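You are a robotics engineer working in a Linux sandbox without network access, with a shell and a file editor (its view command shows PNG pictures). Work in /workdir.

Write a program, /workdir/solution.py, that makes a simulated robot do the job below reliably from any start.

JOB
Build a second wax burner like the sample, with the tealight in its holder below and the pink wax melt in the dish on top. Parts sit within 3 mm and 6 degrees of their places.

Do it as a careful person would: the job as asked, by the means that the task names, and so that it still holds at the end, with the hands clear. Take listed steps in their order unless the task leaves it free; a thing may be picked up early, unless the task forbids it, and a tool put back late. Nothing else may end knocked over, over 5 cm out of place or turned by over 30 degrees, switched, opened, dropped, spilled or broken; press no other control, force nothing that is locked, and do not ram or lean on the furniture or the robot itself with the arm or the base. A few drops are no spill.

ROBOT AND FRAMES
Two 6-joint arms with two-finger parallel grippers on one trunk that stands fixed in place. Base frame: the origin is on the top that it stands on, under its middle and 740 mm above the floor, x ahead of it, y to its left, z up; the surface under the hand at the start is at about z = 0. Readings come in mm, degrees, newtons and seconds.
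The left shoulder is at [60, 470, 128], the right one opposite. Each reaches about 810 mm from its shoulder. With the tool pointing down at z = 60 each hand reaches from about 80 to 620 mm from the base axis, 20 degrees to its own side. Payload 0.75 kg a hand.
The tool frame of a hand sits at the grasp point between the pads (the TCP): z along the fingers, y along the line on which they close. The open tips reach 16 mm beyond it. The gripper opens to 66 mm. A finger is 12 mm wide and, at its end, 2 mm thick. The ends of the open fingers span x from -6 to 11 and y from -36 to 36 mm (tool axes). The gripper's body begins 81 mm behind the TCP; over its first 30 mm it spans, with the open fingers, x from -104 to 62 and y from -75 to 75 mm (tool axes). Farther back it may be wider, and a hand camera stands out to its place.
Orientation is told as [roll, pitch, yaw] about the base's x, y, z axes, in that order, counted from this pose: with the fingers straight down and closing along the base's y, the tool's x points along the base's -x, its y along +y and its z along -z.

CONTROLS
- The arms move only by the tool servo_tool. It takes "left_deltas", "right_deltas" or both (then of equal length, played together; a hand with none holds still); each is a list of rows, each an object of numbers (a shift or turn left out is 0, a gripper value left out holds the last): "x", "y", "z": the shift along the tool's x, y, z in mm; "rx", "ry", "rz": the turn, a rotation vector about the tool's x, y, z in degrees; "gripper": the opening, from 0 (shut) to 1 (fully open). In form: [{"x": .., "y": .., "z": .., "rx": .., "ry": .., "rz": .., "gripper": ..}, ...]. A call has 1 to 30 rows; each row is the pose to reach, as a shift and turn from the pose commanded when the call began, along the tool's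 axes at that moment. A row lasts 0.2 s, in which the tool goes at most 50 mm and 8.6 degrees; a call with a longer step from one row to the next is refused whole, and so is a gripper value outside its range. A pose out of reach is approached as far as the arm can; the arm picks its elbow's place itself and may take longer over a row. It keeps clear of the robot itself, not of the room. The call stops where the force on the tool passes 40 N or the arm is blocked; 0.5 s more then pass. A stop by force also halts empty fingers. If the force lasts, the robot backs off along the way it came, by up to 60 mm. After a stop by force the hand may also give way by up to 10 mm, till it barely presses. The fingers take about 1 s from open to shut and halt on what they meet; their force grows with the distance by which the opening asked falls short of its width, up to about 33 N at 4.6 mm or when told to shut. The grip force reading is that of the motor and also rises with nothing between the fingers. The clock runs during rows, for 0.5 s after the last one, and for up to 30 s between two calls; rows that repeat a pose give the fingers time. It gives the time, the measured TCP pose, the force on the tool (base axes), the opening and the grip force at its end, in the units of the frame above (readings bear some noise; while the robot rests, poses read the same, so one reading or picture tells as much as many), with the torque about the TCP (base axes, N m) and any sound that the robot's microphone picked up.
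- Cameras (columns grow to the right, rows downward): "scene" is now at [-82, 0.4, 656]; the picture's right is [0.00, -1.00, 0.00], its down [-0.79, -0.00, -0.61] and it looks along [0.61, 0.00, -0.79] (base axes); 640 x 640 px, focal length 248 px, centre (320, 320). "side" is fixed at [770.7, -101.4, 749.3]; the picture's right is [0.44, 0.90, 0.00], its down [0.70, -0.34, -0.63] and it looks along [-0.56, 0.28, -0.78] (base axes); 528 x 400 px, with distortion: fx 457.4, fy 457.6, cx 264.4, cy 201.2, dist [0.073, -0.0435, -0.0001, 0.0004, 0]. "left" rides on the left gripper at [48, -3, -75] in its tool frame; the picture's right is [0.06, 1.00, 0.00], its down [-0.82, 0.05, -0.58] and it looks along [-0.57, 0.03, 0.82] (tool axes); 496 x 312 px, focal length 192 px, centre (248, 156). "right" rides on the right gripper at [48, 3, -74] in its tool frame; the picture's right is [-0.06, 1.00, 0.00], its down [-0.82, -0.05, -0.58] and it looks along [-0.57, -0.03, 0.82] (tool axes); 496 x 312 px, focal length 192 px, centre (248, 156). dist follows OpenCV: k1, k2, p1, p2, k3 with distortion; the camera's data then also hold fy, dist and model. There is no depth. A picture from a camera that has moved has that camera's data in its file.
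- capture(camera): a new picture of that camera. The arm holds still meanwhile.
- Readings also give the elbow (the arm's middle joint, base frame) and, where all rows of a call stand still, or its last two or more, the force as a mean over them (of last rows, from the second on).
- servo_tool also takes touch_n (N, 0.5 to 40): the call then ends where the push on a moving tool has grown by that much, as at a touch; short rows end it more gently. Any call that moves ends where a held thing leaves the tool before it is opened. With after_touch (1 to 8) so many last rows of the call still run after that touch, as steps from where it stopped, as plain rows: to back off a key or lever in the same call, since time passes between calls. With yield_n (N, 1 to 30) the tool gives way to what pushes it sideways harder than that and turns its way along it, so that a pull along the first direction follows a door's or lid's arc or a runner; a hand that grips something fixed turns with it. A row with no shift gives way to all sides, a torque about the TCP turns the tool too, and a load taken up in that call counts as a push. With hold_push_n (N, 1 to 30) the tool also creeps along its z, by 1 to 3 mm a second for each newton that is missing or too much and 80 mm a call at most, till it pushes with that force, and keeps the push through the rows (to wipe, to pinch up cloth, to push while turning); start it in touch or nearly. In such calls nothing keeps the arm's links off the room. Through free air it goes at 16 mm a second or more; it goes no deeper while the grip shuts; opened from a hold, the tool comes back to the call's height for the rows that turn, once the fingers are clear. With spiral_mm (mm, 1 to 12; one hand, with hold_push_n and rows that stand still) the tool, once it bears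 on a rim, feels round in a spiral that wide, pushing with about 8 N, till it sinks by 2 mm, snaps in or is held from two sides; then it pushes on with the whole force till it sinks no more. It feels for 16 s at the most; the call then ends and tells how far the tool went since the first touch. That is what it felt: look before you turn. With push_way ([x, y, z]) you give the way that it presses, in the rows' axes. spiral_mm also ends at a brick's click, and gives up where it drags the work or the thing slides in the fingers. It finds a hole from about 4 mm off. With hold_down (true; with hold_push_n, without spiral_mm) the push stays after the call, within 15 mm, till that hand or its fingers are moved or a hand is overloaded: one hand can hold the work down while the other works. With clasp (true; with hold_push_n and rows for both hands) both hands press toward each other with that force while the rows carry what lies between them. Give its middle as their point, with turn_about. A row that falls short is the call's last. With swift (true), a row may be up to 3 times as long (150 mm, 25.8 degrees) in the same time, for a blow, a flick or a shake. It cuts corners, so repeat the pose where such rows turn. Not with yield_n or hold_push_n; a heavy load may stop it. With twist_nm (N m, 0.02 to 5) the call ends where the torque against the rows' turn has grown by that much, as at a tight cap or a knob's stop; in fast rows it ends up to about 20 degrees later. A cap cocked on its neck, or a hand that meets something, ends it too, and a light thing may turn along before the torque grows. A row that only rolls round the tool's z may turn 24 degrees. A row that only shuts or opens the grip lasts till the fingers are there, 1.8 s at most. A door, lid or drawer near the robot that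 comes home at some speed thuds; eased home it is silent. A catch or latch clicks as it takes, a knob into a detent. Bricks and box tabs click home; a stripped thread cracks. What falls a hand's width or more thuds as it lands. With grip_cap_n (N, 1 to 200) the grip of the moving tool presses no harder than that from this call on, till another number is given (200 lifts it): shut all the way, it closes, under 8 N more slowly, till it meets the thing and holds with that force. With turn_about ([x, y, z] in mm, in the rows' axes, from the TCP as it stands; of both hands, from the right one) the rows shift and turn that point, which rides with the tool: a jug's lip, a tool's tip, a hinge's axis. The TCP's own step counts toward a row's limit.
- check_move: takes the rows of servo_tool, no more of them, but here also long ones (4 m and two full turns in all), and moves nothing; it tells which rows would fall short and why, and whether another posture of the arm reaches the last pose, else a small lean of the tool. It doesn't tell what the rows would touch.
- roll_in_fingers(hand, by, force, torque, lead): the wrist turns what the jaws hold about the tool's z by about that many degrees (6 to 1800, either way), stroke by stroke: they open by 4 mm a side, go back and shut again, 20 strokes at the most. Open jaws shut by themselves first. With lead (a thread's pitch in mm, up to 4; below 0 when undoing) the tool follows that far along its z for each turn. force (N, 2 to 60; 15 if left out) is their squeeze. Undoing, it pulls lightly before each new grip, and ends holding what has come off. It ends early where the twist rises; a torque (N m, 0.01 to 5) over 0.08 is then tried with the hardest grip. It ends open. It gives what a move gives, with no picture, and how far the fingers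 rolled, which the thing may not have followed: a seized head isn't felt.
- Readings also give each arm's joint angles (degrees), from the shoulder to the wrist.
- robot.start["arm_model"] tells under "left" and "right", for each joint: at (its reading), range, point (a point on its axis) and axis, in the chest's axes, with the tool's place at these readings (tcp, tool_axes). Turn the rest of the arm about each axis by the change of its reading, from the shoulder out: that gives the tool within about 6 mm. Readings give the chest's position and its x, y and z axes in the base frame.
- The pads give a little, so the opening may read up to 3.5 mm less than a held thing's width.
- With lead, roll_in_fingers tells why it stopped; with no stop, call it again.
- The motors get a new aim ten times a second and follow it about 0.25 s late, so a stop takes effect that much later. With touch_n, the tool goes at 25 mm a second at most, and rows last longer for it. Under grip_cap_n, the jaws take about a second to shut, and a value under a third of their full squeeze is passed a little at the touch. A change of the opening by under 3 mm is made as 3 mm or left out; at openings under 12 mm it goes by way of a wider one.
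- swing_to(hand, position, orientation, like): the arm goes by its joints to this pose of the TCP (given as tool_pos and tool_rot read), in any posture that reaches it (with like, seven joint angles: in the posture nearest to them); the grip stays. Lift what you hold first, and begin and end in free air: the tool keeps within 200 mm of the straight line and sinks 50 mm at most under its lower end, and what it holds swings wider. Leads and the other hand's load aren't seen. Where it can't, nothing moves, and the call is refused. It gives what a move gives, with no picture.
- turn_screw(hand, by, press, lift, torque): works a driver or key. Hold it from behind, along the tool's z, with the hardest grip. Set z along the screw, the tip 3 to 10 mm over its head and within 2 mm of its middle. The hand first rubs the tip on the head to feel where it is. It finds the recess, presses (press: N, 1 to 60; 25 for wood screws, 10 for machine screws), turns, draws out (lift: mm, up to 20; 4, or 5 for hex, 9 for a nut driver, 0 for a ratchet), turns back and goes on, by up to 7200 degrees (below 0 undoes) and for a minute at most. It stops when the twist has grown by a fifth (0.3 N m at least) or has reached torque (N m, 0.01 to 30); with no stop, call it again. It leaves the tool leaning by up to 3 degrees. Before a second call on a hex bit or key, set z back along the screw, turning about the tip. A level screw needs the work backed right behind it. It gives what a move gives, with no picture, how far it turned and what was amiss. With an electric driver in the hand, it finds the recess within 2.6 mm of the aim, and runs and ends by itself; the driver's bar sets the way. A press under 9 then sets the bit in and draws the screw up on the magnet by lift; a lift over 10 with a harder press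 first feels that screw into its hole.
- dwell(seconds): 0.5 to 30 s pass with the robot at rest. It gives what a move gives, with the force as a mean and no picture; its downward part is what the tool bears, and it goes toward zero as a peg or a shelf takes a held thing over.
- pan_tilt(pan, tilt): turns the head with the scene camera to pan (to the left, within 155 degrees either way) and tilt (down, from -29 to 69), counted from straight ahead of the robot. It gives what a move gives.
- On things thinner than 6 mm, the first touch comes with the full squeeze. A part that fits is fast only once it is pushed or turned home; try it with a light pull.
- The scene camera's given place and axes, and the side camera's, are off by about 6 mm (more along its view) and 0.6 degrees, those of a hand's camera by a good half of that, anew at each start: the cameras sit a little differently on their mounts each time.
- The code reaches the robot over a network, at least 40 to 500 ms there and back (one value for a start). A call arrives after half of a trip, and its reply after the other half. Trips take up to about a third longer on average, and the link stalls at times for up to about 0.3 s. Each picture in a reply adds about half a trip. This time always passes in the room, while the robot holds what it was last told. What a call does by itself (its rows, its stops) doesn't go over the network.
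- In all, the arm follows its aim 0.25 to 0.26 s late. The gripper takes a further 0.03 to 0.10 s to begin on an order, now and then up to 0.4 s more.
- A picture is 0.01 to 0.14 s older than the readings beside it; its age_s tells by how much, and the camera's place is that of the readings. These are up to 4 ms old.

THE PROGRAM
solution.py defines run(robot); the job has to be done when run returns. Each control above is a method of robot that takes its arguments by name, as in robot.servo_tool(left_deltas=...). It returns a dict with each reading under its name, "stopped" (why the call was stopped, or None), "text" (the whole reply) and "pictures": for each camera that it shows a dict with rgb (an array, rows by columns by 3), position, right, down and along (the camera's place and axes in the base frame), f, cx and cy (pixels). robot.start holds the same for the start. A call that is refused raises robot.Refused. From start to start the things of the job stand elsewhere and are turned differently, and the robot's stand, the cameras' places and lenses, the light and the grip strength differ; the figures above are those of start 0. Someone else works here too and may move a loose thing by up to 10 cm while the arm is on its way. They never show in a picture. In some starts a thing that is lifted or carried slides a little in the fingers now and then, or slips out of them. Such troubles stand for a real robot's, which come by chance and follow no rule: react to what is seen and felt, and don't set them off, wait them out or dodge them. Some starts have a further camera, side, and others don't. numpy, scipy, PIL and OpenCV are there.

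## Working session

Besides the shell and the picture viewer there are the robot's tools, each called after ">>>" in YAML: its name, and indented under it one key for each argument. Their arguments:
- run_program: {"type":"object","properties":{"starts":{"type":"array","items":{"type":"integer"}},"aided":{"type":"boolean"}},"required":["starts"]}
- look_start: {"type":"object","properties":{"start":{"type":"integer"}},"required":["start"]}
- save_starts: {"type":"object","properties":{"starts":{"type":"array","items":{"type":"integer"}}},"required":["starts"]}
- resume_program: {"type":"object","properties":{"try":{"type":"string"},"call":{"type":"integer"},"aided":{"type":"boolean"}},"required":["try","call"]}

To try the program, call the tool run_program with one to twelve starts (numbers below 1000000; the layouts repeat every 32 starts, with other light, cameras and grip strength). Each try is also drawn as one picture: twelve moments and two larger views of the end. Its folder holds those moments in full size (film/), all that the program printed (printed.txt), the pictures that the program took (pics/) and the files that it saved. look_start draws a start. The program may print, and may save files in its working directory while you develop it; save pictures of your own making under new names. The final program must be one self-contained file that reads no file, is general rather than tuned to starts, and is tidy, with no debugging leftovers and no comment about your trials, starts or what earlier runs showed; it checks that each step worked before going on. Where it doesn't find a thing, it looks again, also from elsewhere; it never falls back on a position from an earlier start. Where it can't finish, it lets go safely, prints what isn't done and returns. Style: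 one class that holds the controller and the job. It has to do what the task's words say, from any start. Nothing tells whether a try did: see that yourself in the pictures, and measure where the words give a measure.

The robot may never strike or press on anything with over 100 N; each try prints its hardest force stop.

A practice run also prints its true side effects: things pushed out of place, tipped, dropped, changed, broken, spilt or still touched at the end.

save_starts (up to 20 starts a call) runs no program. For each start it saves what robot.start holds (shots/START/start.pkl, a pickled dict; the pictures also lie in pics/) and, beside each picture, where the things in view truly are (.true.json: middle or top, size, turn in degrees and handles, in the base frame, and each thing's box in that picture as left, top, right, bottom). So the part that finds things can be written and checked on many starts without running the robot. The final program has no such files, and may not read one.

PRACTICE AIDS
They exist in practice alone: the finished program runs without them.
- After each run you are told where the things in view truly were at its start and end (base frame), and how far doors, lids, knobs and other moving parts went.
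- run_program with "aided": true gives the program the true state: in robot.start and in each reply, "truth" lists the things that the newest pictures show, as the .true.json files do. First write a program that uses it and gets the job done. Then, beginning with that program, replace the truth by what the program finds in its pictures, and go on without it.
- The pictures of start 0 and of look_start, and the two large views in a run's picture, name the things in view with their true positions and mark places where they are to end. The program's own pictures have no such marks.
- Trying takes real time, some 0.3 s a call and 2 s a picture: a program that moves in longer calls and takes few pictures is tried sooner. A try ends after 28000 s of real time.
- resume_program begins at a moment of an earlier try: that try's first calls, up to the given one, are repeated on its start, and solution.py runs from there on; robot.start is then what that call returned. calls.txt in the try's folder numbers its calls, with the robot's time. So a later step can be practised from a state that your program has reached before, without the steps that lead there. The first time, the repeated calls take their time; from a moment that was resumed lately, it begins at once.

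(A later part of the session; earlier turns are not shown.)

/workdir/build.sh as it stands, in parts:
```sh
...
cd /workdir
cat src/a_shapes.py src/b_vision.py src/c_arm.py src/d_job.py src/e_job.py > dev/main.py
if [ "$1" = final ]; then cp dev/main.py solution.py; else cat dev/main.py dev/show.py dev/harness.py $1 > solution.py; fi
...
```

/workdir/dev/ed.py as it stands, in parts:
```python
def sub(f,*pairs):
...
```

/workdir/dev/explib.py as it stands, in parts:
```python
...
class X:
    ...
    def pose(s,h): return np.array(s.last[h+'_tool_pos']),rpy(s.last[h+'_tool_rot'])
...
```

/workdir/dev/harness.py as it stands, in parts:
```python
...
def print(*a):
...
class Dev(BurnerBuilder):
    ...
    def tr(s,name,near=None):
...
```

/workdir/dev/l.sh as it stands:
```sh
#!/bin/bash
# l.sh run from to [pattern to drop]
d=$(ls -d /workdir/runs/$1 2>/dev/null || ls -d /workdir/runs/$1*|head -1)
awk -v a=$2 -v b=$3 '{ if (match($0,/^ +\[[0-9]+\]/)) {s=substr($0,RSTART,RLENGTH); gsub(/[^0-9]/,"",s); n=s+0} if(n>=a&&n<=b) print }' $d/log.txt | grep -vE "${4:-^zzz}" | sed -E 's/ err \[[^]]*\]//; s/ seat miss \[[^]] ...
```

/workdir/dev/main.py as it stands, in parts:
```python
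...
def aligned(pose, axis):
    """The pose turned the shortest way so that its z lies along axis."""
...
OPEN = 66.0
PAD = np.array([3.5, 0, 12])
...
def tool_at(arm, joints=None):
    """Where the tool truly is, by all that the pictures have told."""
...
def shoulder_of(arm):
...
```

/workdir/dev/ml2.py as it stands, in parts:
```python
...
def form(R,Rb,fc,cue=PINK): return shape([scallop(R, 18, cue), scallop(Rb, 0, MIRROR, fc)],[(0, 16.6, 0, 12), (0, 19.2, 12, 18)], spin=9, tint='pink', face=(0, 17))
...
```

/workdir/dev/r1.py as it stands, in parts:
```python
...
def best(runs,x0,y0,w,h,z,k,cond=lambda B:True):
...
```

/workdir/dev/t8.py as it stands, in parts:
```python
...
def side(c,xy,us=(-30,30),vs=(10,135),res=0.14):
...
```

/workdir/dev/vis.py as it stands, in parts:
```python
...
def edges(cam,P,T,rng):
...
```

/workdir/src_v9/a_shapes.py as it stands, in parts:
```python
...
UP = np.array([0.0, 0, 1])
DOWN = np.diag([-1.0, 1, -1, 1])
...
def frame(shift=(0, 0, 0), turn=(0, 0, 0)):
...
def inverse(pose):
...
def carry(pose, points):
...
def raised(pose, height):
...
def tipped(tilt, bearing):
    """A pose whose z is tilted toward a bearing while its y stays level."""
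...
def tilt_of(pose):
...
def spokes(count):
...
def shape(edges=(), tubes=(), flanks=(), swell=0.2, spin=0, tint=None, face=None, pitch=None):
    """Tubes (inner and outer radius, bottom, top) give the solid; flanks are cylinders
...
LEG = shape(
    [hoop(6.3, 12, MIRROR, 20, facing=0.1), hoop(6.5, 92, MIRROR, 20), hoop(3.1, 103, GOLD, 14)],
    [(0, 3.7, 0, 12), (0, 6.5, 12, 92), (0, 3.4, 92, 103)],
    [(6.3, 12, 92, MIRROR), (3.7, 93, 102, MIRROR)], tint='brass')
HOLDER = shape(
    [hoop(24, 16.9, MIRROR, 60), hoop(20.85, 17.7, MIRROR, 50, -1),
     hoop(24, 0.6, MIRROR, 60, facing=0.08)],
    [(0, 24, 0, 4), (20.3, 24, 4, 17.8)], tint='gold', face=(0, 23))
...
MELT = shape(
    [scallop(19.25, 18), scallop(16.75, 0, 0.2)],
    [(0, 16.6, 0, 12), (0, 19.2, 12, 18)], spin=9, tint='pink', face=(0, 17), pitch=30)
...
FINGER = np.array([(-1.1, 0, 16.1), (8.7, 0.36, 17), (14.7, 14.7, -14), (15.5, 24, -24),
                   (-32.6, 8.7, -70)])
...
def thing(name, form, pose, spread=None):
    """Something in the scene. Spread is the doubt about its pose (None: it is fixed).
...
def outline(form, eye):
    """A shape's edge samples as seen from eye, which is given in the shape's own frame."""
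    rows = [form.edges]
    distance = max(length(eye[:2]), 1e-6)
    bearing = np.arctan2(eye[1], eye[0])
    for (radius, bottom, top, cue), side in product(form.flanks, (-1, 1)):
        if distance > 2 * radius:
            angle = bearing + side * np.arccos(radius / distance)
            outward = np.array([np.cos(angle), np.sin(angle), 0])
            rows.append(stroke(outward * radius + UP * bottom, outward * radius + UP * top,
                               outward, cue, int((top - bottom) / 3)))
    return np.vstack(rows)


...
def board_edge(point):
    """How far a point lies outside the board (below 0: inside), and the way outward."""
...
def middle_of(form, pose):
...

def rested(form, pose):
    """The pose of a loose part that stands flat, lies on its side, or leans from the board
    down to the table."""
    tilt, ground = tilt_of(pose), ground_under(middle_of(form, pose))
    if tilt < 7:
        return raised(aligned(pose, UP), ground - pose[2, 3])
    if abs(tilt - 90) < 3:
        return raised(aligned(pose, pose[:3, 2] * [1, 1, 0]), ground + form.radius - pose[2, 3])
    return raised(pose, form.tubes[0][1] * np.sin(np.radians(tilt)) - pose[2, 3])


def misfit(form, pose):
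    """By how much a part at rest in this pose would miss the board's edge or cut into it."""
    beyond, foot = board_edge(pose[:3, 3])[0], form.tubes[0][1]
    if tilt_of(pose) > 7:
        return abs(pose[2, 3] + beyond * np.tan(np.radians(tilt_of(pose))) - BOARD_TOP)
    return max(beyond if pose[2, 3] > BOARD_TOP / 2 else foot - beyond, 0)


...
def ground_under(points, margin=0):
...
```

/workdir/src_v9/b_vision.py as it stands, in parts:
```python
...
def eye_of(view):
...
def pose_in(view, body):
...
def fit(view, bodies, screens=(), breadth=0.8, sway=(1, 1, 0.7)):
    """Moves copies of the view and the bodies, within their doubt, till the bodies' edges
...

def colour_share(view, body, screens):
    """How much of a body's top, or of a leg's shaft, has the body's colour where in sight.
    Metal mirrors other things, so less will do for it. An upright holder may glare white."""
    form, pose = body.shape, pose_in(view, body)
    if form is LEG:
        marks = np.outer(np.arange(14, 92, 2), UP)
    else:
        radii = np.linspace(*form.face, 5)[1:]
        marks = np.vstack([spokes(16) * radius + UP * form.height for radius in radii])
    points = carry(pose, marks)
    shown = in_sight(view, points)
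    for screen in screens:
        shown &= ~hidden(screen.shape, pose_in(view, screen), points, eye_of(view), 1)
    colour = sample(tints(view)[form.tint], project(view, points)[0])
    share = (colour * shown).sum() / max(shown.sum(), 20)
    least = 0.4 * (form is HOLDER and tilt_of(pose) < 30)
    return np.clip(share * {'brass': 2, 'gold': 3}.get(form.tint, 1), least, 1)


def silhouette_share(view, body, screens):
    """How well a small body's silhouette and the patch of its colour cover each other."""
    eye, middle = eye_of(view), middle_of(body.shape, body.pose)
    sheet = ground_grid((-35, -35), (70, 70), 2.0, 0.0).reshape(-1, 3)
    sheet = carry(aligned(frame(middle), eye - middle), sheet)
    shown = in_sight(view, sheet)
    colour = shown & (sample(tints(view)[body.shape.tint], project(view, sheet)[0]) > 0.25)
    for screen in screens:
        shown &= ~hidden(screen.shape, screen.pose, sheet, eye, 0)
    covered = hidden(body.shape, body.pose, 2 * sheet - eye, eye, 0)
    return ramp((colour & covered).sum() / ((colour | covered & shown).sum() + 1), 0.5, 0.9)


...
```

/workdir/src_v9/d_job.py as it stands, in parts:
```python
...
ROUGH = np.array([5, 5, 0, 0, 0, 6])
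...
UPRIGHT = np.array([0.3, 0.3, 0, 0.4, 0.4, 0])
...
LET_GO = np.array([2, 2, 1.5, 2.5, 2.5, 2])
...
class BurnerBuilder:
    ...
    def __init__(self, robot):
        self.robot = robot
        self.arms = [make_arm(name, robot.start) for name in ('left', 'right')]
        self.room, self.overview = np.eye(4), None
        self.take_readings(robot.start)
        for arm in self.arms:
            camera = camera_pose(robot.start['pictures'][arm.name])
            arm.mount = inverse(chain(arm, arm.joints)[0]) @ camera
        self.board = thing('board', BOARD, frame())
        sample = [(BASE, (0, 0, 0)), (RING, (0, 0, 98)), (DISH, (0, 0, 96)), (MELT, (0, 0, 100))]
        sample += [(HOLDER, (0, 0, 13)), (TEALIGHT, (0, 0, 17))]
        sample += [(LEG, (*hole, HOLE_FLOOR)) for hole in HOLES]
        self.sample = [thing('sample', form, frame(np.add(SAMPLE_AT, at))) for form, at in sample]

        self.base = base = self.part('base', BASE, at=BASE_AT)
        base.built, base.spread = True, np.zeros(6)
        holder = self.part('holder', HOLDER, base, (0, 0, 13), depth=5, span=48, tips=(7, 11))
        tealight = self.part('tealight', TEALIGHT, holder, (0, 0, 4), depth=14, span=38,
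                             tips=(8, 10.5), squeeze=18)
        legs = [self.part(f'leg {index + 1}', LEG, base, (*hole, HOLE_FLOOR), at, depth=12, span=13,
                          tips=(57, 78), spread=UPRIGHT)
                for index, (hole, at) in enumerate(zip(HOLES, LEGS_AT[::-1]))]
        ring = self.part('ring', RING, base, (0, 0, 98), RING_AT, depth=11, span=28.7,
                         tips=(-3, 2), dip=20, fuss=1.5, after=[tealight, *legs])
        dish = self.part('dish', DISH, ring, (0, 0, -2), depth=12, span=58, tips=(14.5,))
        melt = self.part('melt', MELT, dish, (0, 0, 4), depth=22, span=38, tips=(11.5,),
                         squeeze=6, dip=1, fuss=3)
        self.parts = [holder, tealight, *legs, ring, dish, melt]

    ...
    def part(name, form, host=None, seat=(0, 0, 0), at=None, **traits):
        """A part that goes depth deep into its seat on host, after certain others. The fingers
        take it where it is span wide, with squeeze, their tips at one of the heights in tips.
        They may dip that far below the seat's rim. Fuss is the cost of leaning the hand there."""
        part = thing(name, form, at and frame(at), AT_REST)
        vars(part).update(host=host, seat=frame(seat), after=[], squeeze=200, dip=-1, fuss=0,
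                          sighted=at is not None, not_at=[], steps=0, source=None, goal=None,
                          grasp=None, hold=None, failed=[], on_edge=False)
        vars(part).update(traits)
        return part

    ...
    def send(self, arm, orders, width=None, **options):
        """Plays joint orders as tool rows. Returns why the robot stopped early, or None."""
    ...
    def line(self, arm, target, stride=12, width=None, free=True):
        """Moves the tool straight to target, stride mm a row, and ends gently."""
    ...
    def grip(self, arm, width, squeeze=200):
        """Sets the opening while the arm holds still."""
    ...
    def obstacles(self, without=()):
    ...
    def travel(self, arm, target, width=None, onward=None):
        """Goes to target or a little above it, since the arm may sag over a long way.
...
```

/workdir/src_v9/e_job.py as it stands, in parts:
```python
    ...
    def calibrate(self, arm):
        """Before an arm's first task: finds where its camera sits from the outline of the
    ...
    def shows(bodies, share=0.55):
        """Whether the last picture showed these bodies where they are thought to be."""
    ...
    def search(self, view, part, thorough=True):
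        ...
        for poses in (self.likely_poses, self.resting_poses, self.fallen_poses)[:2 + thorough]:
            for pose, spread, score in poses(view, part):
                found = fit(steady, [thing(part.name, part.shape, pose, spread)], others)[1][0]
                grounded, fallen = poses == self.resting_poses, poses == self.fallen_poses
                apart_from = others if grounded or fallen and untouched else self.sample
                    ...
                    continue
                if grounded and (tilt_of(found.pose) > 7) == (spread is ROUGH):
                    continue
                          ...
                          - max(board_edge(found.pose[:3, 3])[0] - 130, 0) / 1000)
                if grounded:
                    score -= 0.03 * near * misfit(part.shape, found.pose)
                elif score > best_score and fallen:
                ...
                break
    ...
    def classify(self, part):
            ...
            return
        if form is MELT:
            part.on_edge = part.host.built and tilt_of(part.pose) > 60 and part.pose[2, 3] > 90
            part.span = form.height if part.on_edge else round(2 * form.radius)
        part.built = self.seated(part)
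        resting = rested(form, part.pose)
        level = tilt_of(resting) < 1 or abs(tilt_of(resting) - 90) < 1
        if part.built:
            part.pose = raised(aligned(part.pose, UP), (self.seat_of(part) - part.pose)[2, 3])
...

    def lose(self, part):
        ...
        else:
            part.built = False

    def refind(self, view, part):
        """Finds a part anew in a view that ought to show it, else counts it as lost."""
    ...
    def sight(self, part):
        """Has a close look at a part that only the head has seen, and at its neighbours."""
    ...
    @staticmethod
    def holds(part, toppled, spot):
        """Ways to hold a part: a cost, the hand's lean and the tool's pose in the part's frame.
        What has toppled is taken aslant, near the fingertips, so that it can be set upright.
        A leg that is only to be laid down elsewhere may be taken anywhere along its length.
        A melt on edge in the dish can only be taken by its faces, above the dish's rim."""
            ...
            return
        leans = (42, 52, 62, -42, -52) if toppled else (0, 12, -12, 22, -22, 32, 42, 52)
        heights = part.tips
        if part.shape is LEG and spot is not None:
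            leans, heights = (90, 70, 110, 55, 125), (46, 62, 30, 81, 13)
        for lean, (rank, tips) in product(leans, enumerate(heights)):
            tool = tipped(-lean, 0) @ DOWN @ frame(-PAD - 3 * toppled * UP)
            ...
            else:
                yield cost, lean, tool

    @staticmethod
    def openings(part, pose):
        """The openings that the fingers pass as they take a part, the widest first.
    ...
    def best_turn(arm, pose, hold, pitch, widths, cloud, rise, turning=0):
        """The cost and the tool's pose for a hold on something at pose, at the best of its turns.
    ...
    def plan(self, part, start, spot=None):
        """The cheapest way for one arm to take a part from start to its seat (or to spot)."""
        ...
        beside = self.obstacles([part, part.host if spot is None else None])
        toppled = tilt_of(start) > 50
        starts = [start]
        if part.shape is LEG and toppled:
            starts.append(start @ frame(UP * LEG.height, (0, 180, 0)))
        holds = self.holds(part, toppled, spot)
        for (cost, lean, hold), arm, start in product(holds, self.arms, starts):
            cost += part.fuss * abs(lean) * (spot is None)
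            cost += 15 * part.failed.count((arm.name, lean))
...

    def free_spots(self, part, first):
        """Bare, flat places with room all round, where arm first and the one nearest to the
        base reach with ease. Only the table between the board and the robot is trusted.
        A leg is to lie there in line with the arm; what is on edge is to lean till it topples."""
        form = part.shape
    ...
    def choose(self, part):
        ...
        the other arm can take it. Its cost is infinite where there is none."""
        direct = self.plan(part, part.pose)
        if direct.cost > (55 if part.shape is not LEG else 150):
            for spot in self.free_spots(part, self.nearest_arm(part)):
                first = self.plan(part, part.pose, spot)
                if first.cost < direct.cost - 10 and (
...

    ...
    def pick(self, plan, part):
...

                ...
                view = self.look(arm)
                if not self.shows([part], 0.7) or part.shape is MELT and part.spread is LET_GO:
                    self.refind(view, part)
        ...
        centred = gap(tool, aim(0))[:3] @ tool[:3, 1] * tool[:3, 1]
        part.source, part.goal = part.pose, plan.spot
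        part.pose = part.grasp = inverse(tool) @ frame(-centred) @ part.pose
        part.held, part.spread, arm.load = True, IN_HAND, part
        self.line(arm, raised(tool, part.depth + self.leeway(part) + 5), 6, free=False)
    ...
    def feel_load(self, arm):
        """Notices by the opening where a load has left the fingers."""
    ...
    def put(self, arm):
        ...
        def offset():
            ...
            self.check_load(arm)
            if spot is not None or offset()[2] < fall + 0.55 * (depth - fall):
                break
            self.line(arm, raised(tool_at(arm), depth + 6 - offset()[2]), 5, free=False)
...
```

```bash
cd /workdir && cat dev/ed.py && python - <<'E'
import sys; sys.path.insert(0,'dev')
from ed import *
sub('src/a_shapes.py',
'''    rows = [form.edges]
    distance''','''    rows = [form.edges.copy()]
    rows[0][:, 12] -= 2 * (eye[2] < 0)
    distance''',
'''def rested(form, pose):
    """The pose of a loose part that stands flat, lies on its side, or leans from the board
    down to the table."""
    tilt, ground = tilt_of(pose), ground_under(middle_of(form, pose))
''','''def flipped(form, pose):
    """The pose in which a shape fills the same space with its ends swapped."""
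    return pose @ frame(UP * form.height, (0, 180, 0))


def upside_down(pose):
    return tilt_of(pose) > 125


def rested(form, pose):
    """The pose of a loose part that stands flat, lies on its side, or leans from the board
    down to the table."""
    if upside_down(pose):
        return flipped(form, rested(form, flipped(form, pose)))
    tilt, ground = tilt_of(pose), ground_under(middle_of(form, pose))
''',
'''    beyond, foot = board_edge(pose[:3, 3])[0], form.tubes[0][1]
    if tilt_of(pose) > 7:''','''    if upside_down(pose):
        return misfit(form, flipped(form, pose))
    beyond, foot = board_edge(pose[:3, 3])[0], form.tubes[0][1]
    if tilt_of(pose) > 7:''')
sub('src/b_vision.py',
'''def colour_share(view, body, screens):
    """How much of a body's top, or of a leg's shaft, has the body's colour where in sight.
    Metal mirrors other things, so less will do for it. An upright holder may glare white."""''',
'''def near_end(view, body):
    """The height of that end of a body which is turned to the camera."""
    return body.shape.height * (carry(inverse(pose_in(view, body)), eye_of(view))[2] > 0)


def colour_share(view, body, screens):
    """How much of a body's near end, or of a leg's shaft, has the body's colour where in sight.
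    Metal mirrors other things, so less will do for it. A level holder may glare white."""''',
"spokes(16) * radius + UP * form.height for radius in radii]","spokes(16) * radius + UP * near_end(view, body) for radius in radii]",
"form is HOLDER and tilt_of(pose) < 30)","form is HOLDER and abs(pose[2, 2]) > 0.87)",
'''def silhouette_share(''','''def wrong_end(view, body):
    return 0


def silhouette_share(''')
sub('src/d_job.py',
'''                          tips=(57, 78), spread=UPRIGHT)''','''                          tips=(57, 78), spread=UPRIGHT, sided=False)''',
'''dip=20, fuss=1.5, after=[tealight, *legs])''','''dip=20, fuss=1.5, after=[tealight, *legs], sided=False)''',
'''        They may dip that far below the seat's rim. Fuss is the cost of leaning the hand there."""''',
'''        They may dip that far below the seat's rim. Fuss is the cost of leaning the hand there.
        A sided part has a top and a bottom."""''',
'''grasp=None, hold=None, failed=[], on_edge=False)''','''grasp=None, hold=None, failed=[], sided=True, tumbled=False,
                          inverted=False, on_edge=False)''')
sub('src/e_job.py',
'''            for pose, spread, score in poses(view, part):
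                found = fit(steady, [thing(part.name, part.shape, pose, spread)], others)[1][0]
''','''            for (pose, spread, score), flip in product(poses(view, part), range(1 + part.tumbled)):
                guess = flipped(part.shape, pose) if flip else pose
                found = fit(steady, [thing(part.name, part.shape, guess, spread)], others)[1][0]
''',
"if grounded and (tilt_of(found.pose) > 7) == (spread is ROUGH):","if grounded and (abs(found.pose[2, 2]) < 0.993) == (spread is ROUGH):",
'''                if grounded:
                    score -= 0.03''','''                if part.tumbled and near:
                    score -= 0.15 * wrong_end(view, found)
                if grounded:
                    score -= 0.03''',
'''        if form is MELT:
            part.on_edge = part.host.built and tilt_of(part.pose) > 60 and part.pose[2, 3] > 90
''','''        part.inverted = part.sided and upside_down(part.pose)
        part.tumbled |= part.sided and tilt_of(part.pose) > 50
        if form is MELT:
            part.on_edge = part.host.built and abs(part.pose[2, 2]) < 0.5 and part.pose[2, 3] > 90
''',
"level = tilt_of(resting) < 1 or abs(tilt_of(resting) - 90) < 1\n        if part.built","level = (tilt_of(resting) + 1) % 90 < 2\n        if part.built",
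'''        else:
            part.built = False
''','''        else:
            part.built, part.tumbled = False, part.sided and part.grasp is not None
''',
'''    def holds(part, toppled, spot):''','''    def holds(part, start, spot):''',
'''so that it can be set upright.
''','''so that it can be set upright,
        and what is upside down, so that it can be laid on its side. Neither goes straight to
        its seat, since it has to show its top first.
''',
'''        leans = (42, 52, 62, -42, -52) if toppled else (0, 12, -12, 22, -22, 32, 42, 52)
        heights = part.tips
        if part.shape is LEG and spot is not None:
            leans, heights = (90, 70, 110, 55, 125), (46, 62, 30, 81, 13)
''','''        toppled, end, heights = tilt_of(start) > 50, np.eye(4), part.tips
        leans = (42, 52, 62, -42, -52) if toppled else (0, 12, -12, 22, -22, 32, 42, 52)
        if part.shape is LEG and spot is not None:
            leans, heights = (90, 70, 110, 55, 125), (46, 62, 30, 81, 13)
        elif part.sided and upside_down(start):
            leans, heights, end = (-38, -30, 48), (4, 7), flipped(part.shape, end)
''',
'''                yield cost, lean, tool

''','''                yield cost, lean, end @ tool

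''',
'''        toppled = tilt_of(start) > 50
        starts = [start]
        if part.shape is LEG and toppled:
            starts.append(start @ frame(UP * LEG.height, (0, 180, 0)))
        holds = self.holds(part, toppled, spot)
        for (cost, lean, hold), arm, start in product(holds, self.arms, starts):
''','''        starts = [start] + [flipped(LEG, start)] * int(part.shape is LEG and tilt_of(start) > 50)
        holds = self.holds(part, start, spot)
        for (cost, lean, hold), arm, start in product(holds, self.arms, starts):
''',
'''        A leg is to lie there in line with the arm; what is on edge is to lean till it topples."""''',
'''        A leg, or what is upside down, is to lie there on its side, in line with the arm.
        What is on edge is to lean till it topples."""''',
"                if form is LEG:\n                    lying","                if form is LEG or part.inverted:\n                    lying",
'''        direct = self.plan(part, part.pose)
''','''        direct = self.plan(part, part.pose)
        if part.sided and tilt_of(part.pose) > 50:
            direct.cost = np.inf
''',
"if not self.shows([part], 0.7) or part.shape is MELT and part.spread is LET_GO:","if (part.tumbled or not self.shows([part], 0.7)\n                        or part.shape is MELT and part.spread is LET_GO):",
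'''        part.source, part.goal = part.pose, plan.spot
''','''        part.source, part.goal = part.pose, plan.spot
        part.tumbled &= tilt_of(part.pose) > 50
''',
'''            if spot is not None or offset()[2] < fall + 0.55 * (depth - fall):
''','''            level = tilt_of(tool_at(arm) @ part.pose) < 7
            if spot is not None or level and offset()[2] < fall + 0.55 * (depth - fall):
''')
E
cat > dev/x8.py <<'E'

_Dev=Dev
class Dev(_Dev):
    """turns victims over by a drop, the face test comes from the truth if ORACLE"""
    def __init__(s,robot):
        super().__init__(robot); s.rng=np.random.default_rng(); _D[0]=s; s.watch=None
        s.victims={k:1 for k in s.rng.choice(VICTIMS,NV,replace=False)}
    def pick(s,plan,p):
        if not s.victims.get(p.name) or tilt_of(p.pose)>8: return super().pick(plan,p)
        cloud=s.obstacles([p]); best=None
        tool=tipped(38,0)@DOWN@frame(-PAD-3*UP); hold=raised(tool,p.tips[0]-2-carry(tool,FINGER[:2])[:,2].min())
        for arm in s.arms:
            c,t=s.best_turn(arm,p.pose,hold,p.shape.pitch,s.openings(p,p.pose),cloud,40)
            if t is None: continue
            for spot in s.free_spots(p,arm):
                out=(spot[:3,3]-shoulder_of(arm)); goal=frame(spot[:3,3]+UP*80)@tipped(-TURN,np.degrees(np.arctan2(out[1],out[0]))+180)@frame(-UP*p.shape.height/2)
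                c2,t2=s.best_turn(arm,goal,inverse(p.pose)@t,p.shape.pitch,[p.span+8],cloud,20)
                if t2 is not None and (best is None or c+c2<best[0]): best=c+c2,arm,t,t2
        if best is None: print('Trouble: no injection',p.name); s.victims[p.name]=0; return super().pick(plan,p)
        _,arm,t,t2=best
        if not arm.calibrated: return s.calibrate(arm)
        super().pick(Record(arm=arm,tool=t,lean=-38,start=p.pose,spot=None),p)
        s.victims[p.name]=0; p.steps=0
        s.travel(arm,raised(t2,20),onward=t2); s.line(arm,t2)
        print(f'Trouble: INJECT {p.name}'); s.watch=p
        s.grip(arm,min(OPEN,p.span+7)); s.send(arm,[arm.order]*4); s.line(arm,raised(t2,30)); arm.width=0; s.feel_load(arm)
    def search(s,v,p,*a,**k):
        s.cur=p; r=super().search(v,p,*a,**k); t=s.tr(p.name,p.pose[:3,3] if r else None)
        if p.tumbled and r and t is not None and sys._getframe(2).f_code.co_name!='pick': _NOTES.append(f'{tilt_of(p.pose):.0f}/{t[1]}')
        return r
_D=[None]
ORACLE=True
if ORACLE:
    def wrong_end(view,body):
        t=_D[0].tr(body.name,body.pose[:3,3])
        return 0 if t is None or t[1] is None or abs(t[1]-90)<20 else float((t[1]>90)!=(tilt_of(body.pose)>90))
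VICTIMS=['holder','tealight','dish','melt']; NV=4; TURN=128
MAXCALLS=800
E
sed -i 's/\[-520:\]/[-760:]/' dev/harness.py
./build.sh dev/x8.py
```

```text
def sub(f,*pairs):
    p='/workdir/'+f; s=open(p).read()
    for a,b in zip(pairs[::2],pairs[1::2]):
        assert s.count(a)==1,(s.count(a),a)
        s=s.replace(a,b)
    open(p,'w').write(s)
def between(f,a,b,new):
    p='/workdir/'+f; s=open(p).read(); assert s.count(a)==1,(s.count(a),a); i=s.index(a); j=s.index(b,i+1) if b else len(s)
    open(p,'w').write(s[:i]+new+s[j:])
2021 solution.py
```

```bash
cd /workdir && python - <<'E'
import sys; sys.path.insert(0,'dev')
from ed import *
sub('src/e_job.py',
'''                if form is LEG or part.inverted:
                    lying = aligned(frame(spot + UP * form.radius), outward)
                    yield lying @ frame(-UP * form.height / 2)
''','''                if form is LEG or part.inverted:
                    for turn in (0,) if form is LEG else (45, -45, 0):
                        axis = carry(frame(turn=UP * turn), outward)
                        lying = aligned(frame(spot + UP * form.radius), axis)
                        yield lying @ frame(-UP * form.height / 2)
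''',
'''is to lie there on its side, in line with the arm.''','''is to lie there on its side, pointing outward.''')
sub('dev/x8.py',
"for spot in s.free_spots(p,arm):","for spot,off in product(list(s.free_spots(p,arm))[:4],(50,-50,90,-90)):",
"tipped(-TURN,np.degrees(np.arctan2(out[1],out[0]))+180)","tipped(TURN,np.degrees(np.arctan2(out[1],out[0]))+180+off)")
E
./build.sh dev/x8.py
```

```text
2023 solution.py
```

>>> run_program:
  starts: [0,5,7,12]
  aided: true

```text
start 0: the program ran to its end; ended at 562 s after 262 calls; force stops 0; side effects: none; picture: runs/052_start0/film.png
truly, at the start (base frame, mm): burner base middle [368.0, 184.0, 18.0], turned 86.0 degrees; brass leg middle [448.0, 291.0, 65.0], turned 86.0 degrees; brass leg middle [398.0, 294.0, 65.0], turned 86.0 degrees; brass leg middle [348.0, 297.0, 65.0], turned 86.0 degrees; tealight holder middle [465.0, 120.0, 18.0], turned 86.0 degrees; white tealight middle [377.0, -91.0, 21.0], turned 53.0 degrees; burner ring middle [363.0, 42.0, 23.0], turned 86.0 degrees; melt dish middle [251.0, -108.0, 13.0], turned -75.0 degrees; pink wax melt middle [452.0, -67.0, 18.0], turned -41.0 degrees; sample burner middle [380.0, 412.0, 70.0], turned 86.0 degrees; teal kit board middle [406.0, 182.0, 15.0], turned 86.0 degrees
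truly, at the end (base frame, mm): burner base middle [369.0, 184.0, 18.0], turned 86.0 degrees; brass leg middle [392.0, 219.0, 67.0], turned 71.0 degrees; brass leg middle [388.0, 146.0, 67.0], turned 71.0 degrees; brass leg middle [327.0, 187.0, 67.0], turned 72.0 degrees; tealight holder middle [368.0, 184.0, 31.0], turned -99.0 degrees; white tealight middle [251.0, 226.0, 6.0], turned -69.0 degrees; burner ring middle [363.0, 42.0, 23.0], turned 86.0 degrees; melt dish middle [251.0, -108.0, 13.0], turned -75.0 degrees; pink wax melt middle [452.0, -67.0, 18.0], turned -41.0 degrees; sample burner middle [380.0, 412.0, 70.0], turned 86.0 degrees; purple t-shirt middle [334.0, -502.0, 33.0], its own corners (two of the hem, then the upper outer ends) [[361.0, -458.0, 35.0], [370.0, -481.0, 1.0], [328.0, -542.0, 1.0], [310.0, -385.0, 11.0]], the middle of its top edge [272.0, -495.0, 2.0], 18% lying open; teal kit board middle [406.0, 182.0, 15.0], turned 86.0 degrees; red tape gun middle [196.0, 729.0, 29.0], turned 100.0 degrees
[16]holder lies otherwise | [30]INJECT holder | [35]holder slipped | 0/180 | 180/180 | 92/90 | [74]holder lies otherwise | [78]holder lies otherwise | [82]holder lies otherwise | 0/0 | [144]INJECT tealight | [149]tealight slipped | 180/180 | [155]tealight lies otherwise | [158]tealight lies otherwise | [161]tealight lies otherwise | [164]tealight lies otherwise | [167]tealight lies otherwise | [170]tealight lies otherwise | [173]tealight lies otherwise | [176]tealight lies otherwise | [179]tealight lies otherwise | [182]tealight lies otherwise | [185]tealight lies otherwise | [188]tealight lies otherwise | [191]tealight lies otherwise | [194]tealight lies otherwise | [197]tealight lies otherwise | [262]Not done: tealight, ring, dish, melt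 calls 262 time 561.7 cpu 83

start 5: the program ran to its end; ended at 541 s after 254 calls; force stops 1, the hardest at 40 N; side effects: none; picture: runs/052_start5/film.png
truly, at the start (base frame, mm): burner base middle [359.0, 241.0, 18.0], turned 84.0 degrees; brass leg middle [444.0, 344.0, 65.0], turned 84.0 degrees; brass leg middle [394.0, 350.0, 65.0], turned 84.0 degrees; brass leg middle [345.0, 355.0, 65.0], turned 84.0 degrees; tealight holder middle [453.0, 172.0, 18.0], turned 84.0 degrees; white tealight middle [420.0, -84.0, 16.0], turned -126.0 degrees; burner ring middle [347.0, 99.0, 23.0], turned 84.0 degrees; melt dish middle [256.0, 4.0, 20.0], turned 78.0 degrees; pink wax melt middle [492.0, 44.0, 15.0], turned -177.0 degrees; sample burner middle [382.0, 468.0, 70.0], turned 84.0 degrees; teal kit board middle [397.0, 237.0, 15.0], turned 84.0 degrees; red tape gun middle [196.0, 729.0, 29.0], turned 100.0 degrees
truly, at the end (base frame, mm): burner base middle [360.0, 241.0, 18.0], turned 84.0 degrees; brass leg middle [384.0, 275.0, 67.0], turned 98.0 degrees; brass leg middle [377.0, 203.0, 67.0], turned 69.0 degrees; brass leg middle [318.0, 245.0, 67.0], turned 69.0 degrees; tealight holder middle [359.0, 241.0, 31.0], turned 142.0 degrees; white tealight middle [269.0, 293.0, 19.0], turned 5.0 degrees; burner ring middle [347.0, 99.0, 23.0], turned 84.0 degrees; melt dish middle [195.0, -71.0, 13.0], turned 83.0 degrees; pink wax melt middle [492.0, 44.0, 15.0], turned -177.0 degrees; sample burner middle [382.0, 468.0, 70.0], turned 84.0 degrees; purple t-shirt middle [334.0, -502.0, 33.0], its own corners (two of the hem, then the upper outer ends) [[361.0, -458.0, 35.0], [370.0, -481.0, 1.0], [328.0, -542.0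, 1.0], [310.0, -385.0, 11.0]], the middle of its top edge [272.0, -495.0, 2.0], 18% lying open; teal kit board middle [397.0, 237.0, 15.0], turned 84.0 degrees; red tape gun middle [196.0, 729.0, 29.0], turned 100.0 degrees
[27]INJECT holder | [32]holder slipped | 0/0 | [109]INJECT tealight | [114]tealight slipped | 180/180 | [142]tealight is not where it was | 42/90 | 118/90 | [219]tealight is not where it was | 180/90 | 128/90 | [229]tealight lies otherwise | [241]fingers missed tealight | 180/90 | [252]tealight lies otherwise | [254]Not done: tealight, ring, dish, melt calls 254 time 540.6 cpu 90

start 7: the program ran to its end; ended at 451 s after 203 calls; force stops 0; side effects: none; picture: runs/052_start7/film.png
truly, at the start (base frame, mm): burner base middle [206.0, 50.0, 18.0], turned -90.0 degrees; brass leg middle [133.0, -62.0, 65.0], turned -90.0 degrees; brass leg middle [183.0, -62.0, 65.0], turned -90.0 degrees; brass leg middle [233.0, -62.0, 65.0], turned -90.0 degrees; tealight holder middle [106.0, 108.0, 18.0], turned -90.0 degrees; white tealight middle [102.0, 190.0, 21.0], turned -90.0 degrees; burner ring middle [203.0, 192.0, 23.0], turned -90.0 degrees; melt dish middle [256.0, 347.0, 22.0], turned -16.0 degrees; pink wax melt middle [35.0, 204.0, 9.0], turned 159.0 degrees; red tape gun middle [354.0, -529.0, 29.0], turned -80.0 degrees; brown shipping carton left top flap middle [220.0, -660.0, 9.0], turned to 0.0 degrees (shut 90.0, open 0.0); brown shipping carton front top flap middle [224.0, -695.0, 2.0], turned to 0.0 degrees (shut 90.0, open 0.0); sample burner middle [208.0, -178.0, 70.0], turned -90.0 degrees; brown shipping carton left wall middle [130.0, -660.0, 9.0], turned to 2.0 degrees (shut 90.0, open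 0.0); purple t-shirt middle [215.0, 702.0, 33.0], its own corners (two of the hem, then the upper outer ends) [[189.0, 658.0, 35.0], [180.0, 681.0, 1.0], [222.0, 742.0, 1.0], [240.0, 585.0, 11.0]], the middle of its top edge [278.0, 695.0, 2.0], 18% lying open; carton leaflet middle [619.0, -780.0, 133.0], turned -90.0 degrees
truly, at the end (base frame, mm): burner base middle [207.0, 50.0, 18.0], turned -90.0 degrees; brass leg middle [185.0, 14.0, 67.0], turned -105.0 degrees; brass leg middle [186.0, 87.0, 67.0], turned -75.0 degrees; brass leg middle [248.0, 50.0, 67.0], turned 74.0 degrees; tealight holder middle [-18.0, 294.0, 9.0], turned 75.0 degrees; white tealight middle [102.0, 190.0, 21.0], turned -90.0 degrees; burner ring middle [203.0, 192.0, 23.0], turned -90.0 degrees; melt dish middle [256.0, 347.0, 22.0], turned -16.0 degrees; pink wax melt middle [35.0, 204.0, 9.0], turned 159.0 degrees; red tape gun middle [354.0, -529.0, 29.0], turned -80.0 degrees; brown shipping carton left top flap middle [220.0, -660.0, 9.0], turned to 0.0 degrees (shut 90.0, open 0.0); purple t-shirt middle [215.0, 702.0, 33.0], its own corners (two of the hem, then the upper outer ends) [[189.0, 658.0, 35.0], [180.0, 681.0, 1.0], [222.0, 742.0, 1.0], [240.0, 585.0, 11.0]], the middle of its top edge [278.0, 695.0, 2.0], 18% lying open; brown shipping carton front top flap middle [224.0, -695.0, 2.0], turned to 0.0 degrees (shut 90.0, open 0.0); sample burner middle [208.0, -178.0, 70.0], turned -90.0 degrees; brown shipping carton left wall middle [130.0, -660.0, 9.0], turned to 2.0 degrees (shut 90.0, open 0.0); brown shipping carton left bottom flap middle [40.0, -660.0, 9.0], turned to 0.0 degrees (shut 90.0, open 0.0)
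truly, parts that move: brown shipping carton left top flap turns from 90 (shut) to 0 (open) degrees: 0 at the start, 0 to 0 on the way, 0 at the end; brown shipping carton front top flap turns from 90 (shut) to 0 (open) degrees: 0 at the start, 0 to 0 on the way, 0 at the end; brown shipping carton left wall turns from 90 (shut) to 0 (open) degrees: 2 at the start, 2 to 2 on the way, 2 at the end; brown shipping carton left bottom flap turns from 90 (shut) to 0 (open) degrees: 0 at the start, 0 to 0 on the way, 0 at the end
[28]INJECT holder | [33]holder slipped | 180/180 | [43]holder lies otherwise | [46]holder lies otherwise | [53]holder lies otherwise | [56]holder lies otherwise | [59]holder is not where it was | 180/180 | [68]holder lies otherwise | [71]holder lies otherwise | [78]holder lies otherwise | [81]holder lies otherwise | [88]holder lies otherwise | [91]holder lies otherwise | [98]holder lies otherwise | [101]holder lies otherwise | [108]holder lies otherwise | [203]Not done: holder, tealight, ring, dish, melt calls 203 time 451.0 cpu 123

start 12: the program ran to its end; ended at 445 s after 190 calls; force stops 0; side effects: none; picture: runs/052_start12/film.png
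truly, at the start (base frame, mm): burner base middle [378.0, 189.0, 18.0], turned 89.0 degrees; brass leg middle [453.0, 300.0, 65.0], turned 89.0 degrees; brass leg middle [403.0, 300.0, 65.0], turned 89.0 degrees; brass leg middle [353.0, 301.0, 65.0], turned 89.0 degrees; tealight holder middle [477.0, 129.0, 18.0], turned 89.0 degrees; white tealight middle [446.0, -126.0, 17.0], turned 147.0 degrees; burner ring middle [379.0, 47.0, 23.0], turned 89.0 degrees; melt dish middle [493.0, -31.0, 22.0], turned -158.0 degrees; pink wax melt middle [248.0, 3.0, 9.0], turned 6.0 degrees; sample burner middle [380.0, 417.0, 70.0], turned 89.0 degrees; teal kit board middle [416.0, 188.0, 15.0], turned 89.0 degrees
truly, at the end (base frame, mm): burner base middle [378.0, 189.0, 18.0], turned 89.0 degrees; brass leg middle [400.0, 225.0, 67.0], turned 43.0 degrees; brass leg middle [399.0, 152.0, 67.0], turned 73.0 degrees; brass leg middle [337.0, 190.0, 67.0], turned 74.0 degrees; tealight holder middle [240.0, 243.0, 9.0], turned 164.0 degrees; white tealight middle [446.0, -126.0, 17.0], turned 147.0 degrees; burner ring middle [379.0, 47.0, 23.0], turned 89.0 degrees; melt dish middle [493.0, -31.0, 22.0], turned -158.0 degrees; pink wax melt middle [248.0, 3.0, 9.0], turned 6.0 degrees; sample burner middle [380.0, 417.0, 70.0], turned 89.0 degrees; purple t-shirt middle [334.0, -502.0, 33.0], its own corners (two of the hem, then the upper outer ends) [[361.0, -458.0, 35.0], [370.0, -481.0, 1.0], [328.0, -542.0, 1.0], [310.0, -385.0, 11.0]], the middle of its top edge [272.0, -495.0, 2.0], 18% lying open; teal kit board middle [416.0, 188.0, 15.0], turned 89.0 degrees; red tape gun middle [196.0, 729.0, 29.0], turned 100.0 degrees
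[28]INJECT holder | [33]holder slipped | 180/180 | [42]holder lies otherwise | [45]holder lies otherwise | [53]holder lies otherwise | [56]holder lies otherwise | [63]holder lies otherwise | [66]holder lies otherwise | [74]holder lies otherwise | [77]holder lies otherwise | [84]holder lies otherwise | [87]holder lies otherwise | [96]holder lies otherwise | [99]holder lies otherwise | [106]holder lies otherwise | [109]holder lies otherwise | [117]holder lies otherwise | [190]Not done: holder, tealight, ring, dish, melt calls 190 time 445.2 cpu 79
```

```bash
cd /workdir && W=190 dev/l.sh 052_start12 33 58 'miss \[|^ +holder' | cut -c1-170; echo; W=190 dev/l.sh 052_start0 149 162 'miss \[|^ +tealight'| cut -c1-170; echo;  W=190 dev/l.sh 052_start5 114 146 'miss \[' | cut -c1-170
```

```text
 [33] grip 66 -> 65.9 force 0.0
Trouble: the holder slipped out of the fingers
== holder find 33 75.1
 [35] look left inspect tool [56.1 156.8 203.5] w 65.9 corr [0.3 0.4 -0.5 0.2 0 0.2] hits 747/761 base:0.99/182 leg 1:1.00/29 ring:1.00/145
 search holder True [51.9 177.2 17.8] ax(-0.0,-0.0) 1.00/81 TRUE [51.9 176.9 9.] tilt 180
 plan holder left cost 44 q [73.7 19. 117.9 -30. 71.2 -34.5] lean -38 spot [-58.3 148.7 24.] 1.6s
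== holder pick 35 82.3
 [37] look left pick tool [17.4 193.1 55.1] w 65.9 corr [-1.5 -0.4 1.3 0.3 -0.1 -0.] hits 180/199 base:0.94/93 holder:0.84/82
 search holder True [52.2 177.6 17.8] ax(0.0,-0.0) 0.87/82 TRUE [51.9 176.9 9.] tilt 180
 [39] look left pick tool [30.4 189.6 34.5] w 65.9 corr [0 0.3 0.4 0.1 0 0.] hits 139/147 base:0.88/51 holder:0.97/75
 search holder True [52.3 177.8 17.8] ax(-0.0,-0.0) 0.97/75 TRUE [51.9 176.9 9.] tilt 180
 [41] look left pick tool [41.9 184.4 18.] w 65.9 corr [0 0.4 0.2 0.1 0 -0.] hits 97/99 base:1.00/21 holder:0.97/60
 search holder True [52. 178.3 4.3] ax(-2.2,1.2) 0.99/110 TRUE [51.9 176.9 9.] tilt 180
Trouble: the holder lies otherwise than was thought
 plan holder left cost 2 q [55.2 1.9 130.1 -4.8 47.1 -6.5] lean 0 spot None 0.0s
== holder pick 42 107.9
 [44] look left pick tool [45.2 175.7 75.3] w 65.9 corr [0.3 -0.3 -0.4 0 -0.1 0.] hits 576/599 base:0.94/94 holder:0.97/110 leg 1:1.00/35 ring:0.96/167
 search holder True [52.2 178.3 17.8] ax(-0.0,-0.0) 0.95/81 TRUE [51.9 176.9 9.] tilt 180
Trouble: the holder lies otherwise than was thought
 plan holder left cost 43 q [69.8 22.1 112.8 -23.9 76.1 -27.8] lean -38 spot [-58.3 148.7 24.] 1.6s
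== holder pick 45 116.0
 [47] look left pick tool [14.3 188. 50.9] w 65.9 corr [-0.1 0 0.4 0 -0.1 0.] hits 149/165 base:0.89/63 holder:0.89/82
 search holder True [52.1 177.8 17.8] ax(0.0,-0.0) 0.89/82 TRUE [51.9 176.9 9.] tilt 180
 [50] look left pick tool [28.4 185. 34.7] w 65.9 corr [-0.3 0.3 0.4 0.2 0 0.] hits 123/126 base:0.94/32 holder:0.99/76
 search holder True [52.3 178.1 17.8] ax(0.0,0.0) 0.99/76 TRUE [51.9 176.9 9.] tilt 180
 [52] look left pick tool [41.1 180.4 18.5] w 65.9 corr [0.1 0.1 0.1 0 0. -0.] hits 84/86 holder:0.97/60
 search holder True [51.9 178.2 4.9] ax(-2.8,1.5) 0.95/110 TRUE [51.9 176.9 9.] tilt 180
Trouble: the holder lies otherwise than was thought
 plan holder left cost 2 q [55.6 2.1 129.8 -5.6 47.3 -5.5] lean 0 spot None 0.0s
== holder pick 53 137.3
 [55] look left pick tool [44.8 177. 73.3] w 65.9 corr [0.1 -0.5 -0.3 -0.1 0 0.2] hits 571/593 base:0.91/93 holder:0.99/115 leg 1:0.97/35 ring:0.97/167
 search holder True [52.3 178.4 17.8] ax(0.0,-0.0) 0.94/82 TRUE [51.9 176.9 9.] tilt 180
Trouble: the holder lies otherwise than was thought
 plan holder left cost 43 q [69.9 22. 113. -24. 75.8 -27.8] lean -38 spot [-58.3 148.7 24.] 1.6s
== holder pick 56 143.9
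 [58] look left pick tool [14.1 188. 52.5] w 65.9 corr [0.2 -0.2 0 0.2 -0.1 -0.] hits 153/165 base:0.92/63 holder:0.91/82
 search holder True [52.2 177.8 17.8] ax(-0.0,-0.0) 0.90/82 TRUE [51.9 176.9 9.] tilt 180

 [149] grip 66 -> 65.7 force 0.1
Trouble: the tealight slipped out of the fingers
== tealight find 149 305.3
 [152] look left inspect tool [36.5 137.6 205.7] w 65.7 corr [0.8 0.1 0.2 -0.2 -0.1 -0.] hits 1180/1190 base:1.00/136 holder:1.00/103 leg 1:0.99/96 leg 2:0.98/94 leg 3:0.
 search tealight True [33.9 158. 16.] ax(-0.0,-0.0) 1.00/77 TRUE [33.1 157.7 6.] tilt 180
 plan tealight left cost 45 q [73.1 21.3 113.9 -31.6 72.5 -34.3] lean -38 spot [40.1 148. 19.] 1.3s
== tealight pick 152 313.5
 [154] look left pick tool [2.7 174.1 49.4] w 57.7 corr [-0.4 0.1 0.2 0.3 0.1 0.] hits 216/243 base:0.95/77 holder:0.99/71 tealight:0.71/76
 search tealight True [34.6 157.8 13.9] ax(9.6,-5.4) 0.95/57 TRUE [33.1 157.7 6.] tilt 180
Trouble: the tealight lies otherwise than was thought
 plan tealight left cost 64 q [32.8 -2. 148.9 74.2 30.5 -129.8] lean 48 spot [-38.7 147.9 19.] 0.9s
== tealight pick 155 321.6
 [157] look left pick tool [64.9 161.3 60.2] w 57.7 corr [-0.9 0.4 -0.8 0 0 -0.1] hits 443/502 base:0.92/79 holder:0.88/41 tealight:0.80/81 ring:0.95/59 dish:0.78/120
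 search tealight True [29.1 157.4 16.] ax(-0.0,-0.0) 0.81/81 TRUE [33.1 157.7 6.] tilt 180
Trouble: the tealight lies otherwise than was thought
 plan tealight left cost 45 q [73.3 21.7 113. -31.7 72.9 -34.3] lean -38 spot [-38.7 147.9 19.] 1.8s
== tealight pick 158 331.5
 [160] look left pick tool [-3.7 173.9 52.4] w 57.7 corr [-2.2 -0.3 0.5 0.1 0 0.] hits 267/303 base:0.89/96 holder:0.98/110 tealight:0.70/77
 search tealight True [32.1 157.7 13.6] ax(10.9,-6.1) 0.88/57 TRUE [33.1 157.7 6.] tilt 180
Trouble: the tealight lies otherwise than was thought
 plan tealight left cost 65 q [34. -2.6 148.6 72.1 28.9 -127.2] lean 48 spot [-38.7 147.9 19.] 0.9s
== tealight pick 161 341.0

 [114] grip 66 -> 65.9 force 0.1
Trouble: the tealight slipped out of the fingers
== tealight find 114 219.2
 [117] look left inspect tool [-2.5 178.3 207.7] w 65.9 corr [0.6 0.5 0.6 0.4 -0.1 0.1] hits 858/873 base:1.00/115 holder:0.95/58 leg 1:0.91/98 leg 2:0.96/85 leg 3:1.00/5
 search tealight True [5.4 199.8 16.] ax(-0.0,-0.0) 1.00/66 TRUE [6.2 199.7 6.] tilt 180
 plan tealight left cost 59 q [74.2 21.6 118.2 -22. 85. 158.8] lean 48 spot [47.9 141.1 19.] 2.0s
== tealight pick 117 227.9
 [120] look left pick tool [-28.1 207.4 47.9] w 58.1 corr [2.4 -0.7 -1.2 -0.3 -0.2 0.1] hits 303/380 base:0.98/41 holder:0.82/17 tealight:0.72/81 leg 1:0.87/38
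 search tealight True [6.5 199.1 16.] ax(0.0,0.0) 0.81/81 TRUE [6.2 199.7 6.] tilt 180
 [122] look left pick tool [-14. 204.9 33.3] w 58.1 corr [0.5 -0.7 -0.2 -0.1 0 0.] hits 256/330 tealight:0.73/81 leg 1:0.78/41
 search tealight True [9.2 197.7 16.] ax(-0.0,-0.0) 0.77/81 TRUE [6.2 199.7 6.] tilt 180
 [125] look left pick tool [2.7 199.2 22.2] w 58.1 corr [1. -0.1 0.4 0.2 0 -0.] hits 245/304 tealight:0.85/80 leg 1:0.74/35
 search tealight True [7.3 198.5 16.] ax(0.0,-0.0) 0.89/80 TRUE [6.2 199.7 6.] tilt 180
 !! 127 stopped in row 1 (left hand): the force on the tool passed its limit at 40 N (the readings are from after the stop); the commanded pose is now the measured one []
 [127] grip 0 -> 37.1 force 9.0
 [129] look left check_load tool [-2.4 201.6 55.2] w 37.1 corr [0.2 0.4 -0.4 -0.1 0 0.1] hits 242/295 base:0.89/63 holder:1.00/38 tealight:0.70/64
== tealight put 129 255.2
 [132] look left check_load tool [48. 140.6 55.2] w 37.1 corr [-0.6 0.1 1.2 0.2 0.1 0.] hits 291/311 base:0.97/109 holder:0.98/104 tealight:0.77/64
 [135] look left check_load tool [48.4 139.4 33.9] w 37.1 corr [-0.1 -0.2 -0.3 0 -0.2 0.] hits 166/182 base:0.95/81 holder:1.00/42 tealight:0.76/45
 [137] look left check_load tool [47.1 137.1 28.] w 36.7 corr [0. 0.1 -0.1 0 -0.2 0.] hits 163/190 base:0.92/75 holder:1.00/37 tealight:0.68/66
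 [138] grip 46 -> 45.6 force 0.0
 [141] grip 66 -> 65.9 force 0.0
 [142] look left judge tool [63.6 142.3 62.3] w 65.9 corr [-0.5 0.2 0.4 -0.1 0 0.1] hits 280/310 base:0.99/110 holder:0.96/72 tealight:0.70/81
 search tealight False 0.70/81 TRUE [42.3 133.2 19.] tilt 90
Trouble: the tealight is not where it was
== tealight find 142 275.6
 [145] look left inspect tool [48.8 139.6 195.6] w 65.9 corr [-1. 0.3 -0.5 0 0.3 -0.1] hits 879/903 base:1.00/162 holder:0.90/110 leg 1:1.00/56 ring:1.00/153
 search tealight True [-231. -72.1 22.4] ax(-6.6,-41.1) 0.85/84 TRUE [42.3 133.2 19.] tilt 90
== tealight sight 145 287.4
```

```bash
cd /workdir && cat > dev/mo.py <<'E'
import sys,cv2,numpy as np
t=[]
for a in sys.argv[1:]:
    run,ns=a.split(':')
    for n in ns.split(','):
        im=cv2.imread(f'/workdir/runs/{run}/L{int(n):03d}.jpg')[130:480,300:700].copy(); cv2.putText(im,f'{run[4:]} {n}',(4,18),0,.6,(0,255,255),2); t.append(im)
while len(t)%3: t.append(t[0]*0)
cv2.imwrite('/workdir/pics/z.png',np.vstack([np.hstack(t[i:i+3]) for i in range(0,len(t),3)]))
E
python dev/mo.py 052_start12:37,41 052_start0:154 052_start0:157 052_start5:120,125,129,137,142
```

```text
(no output)
```

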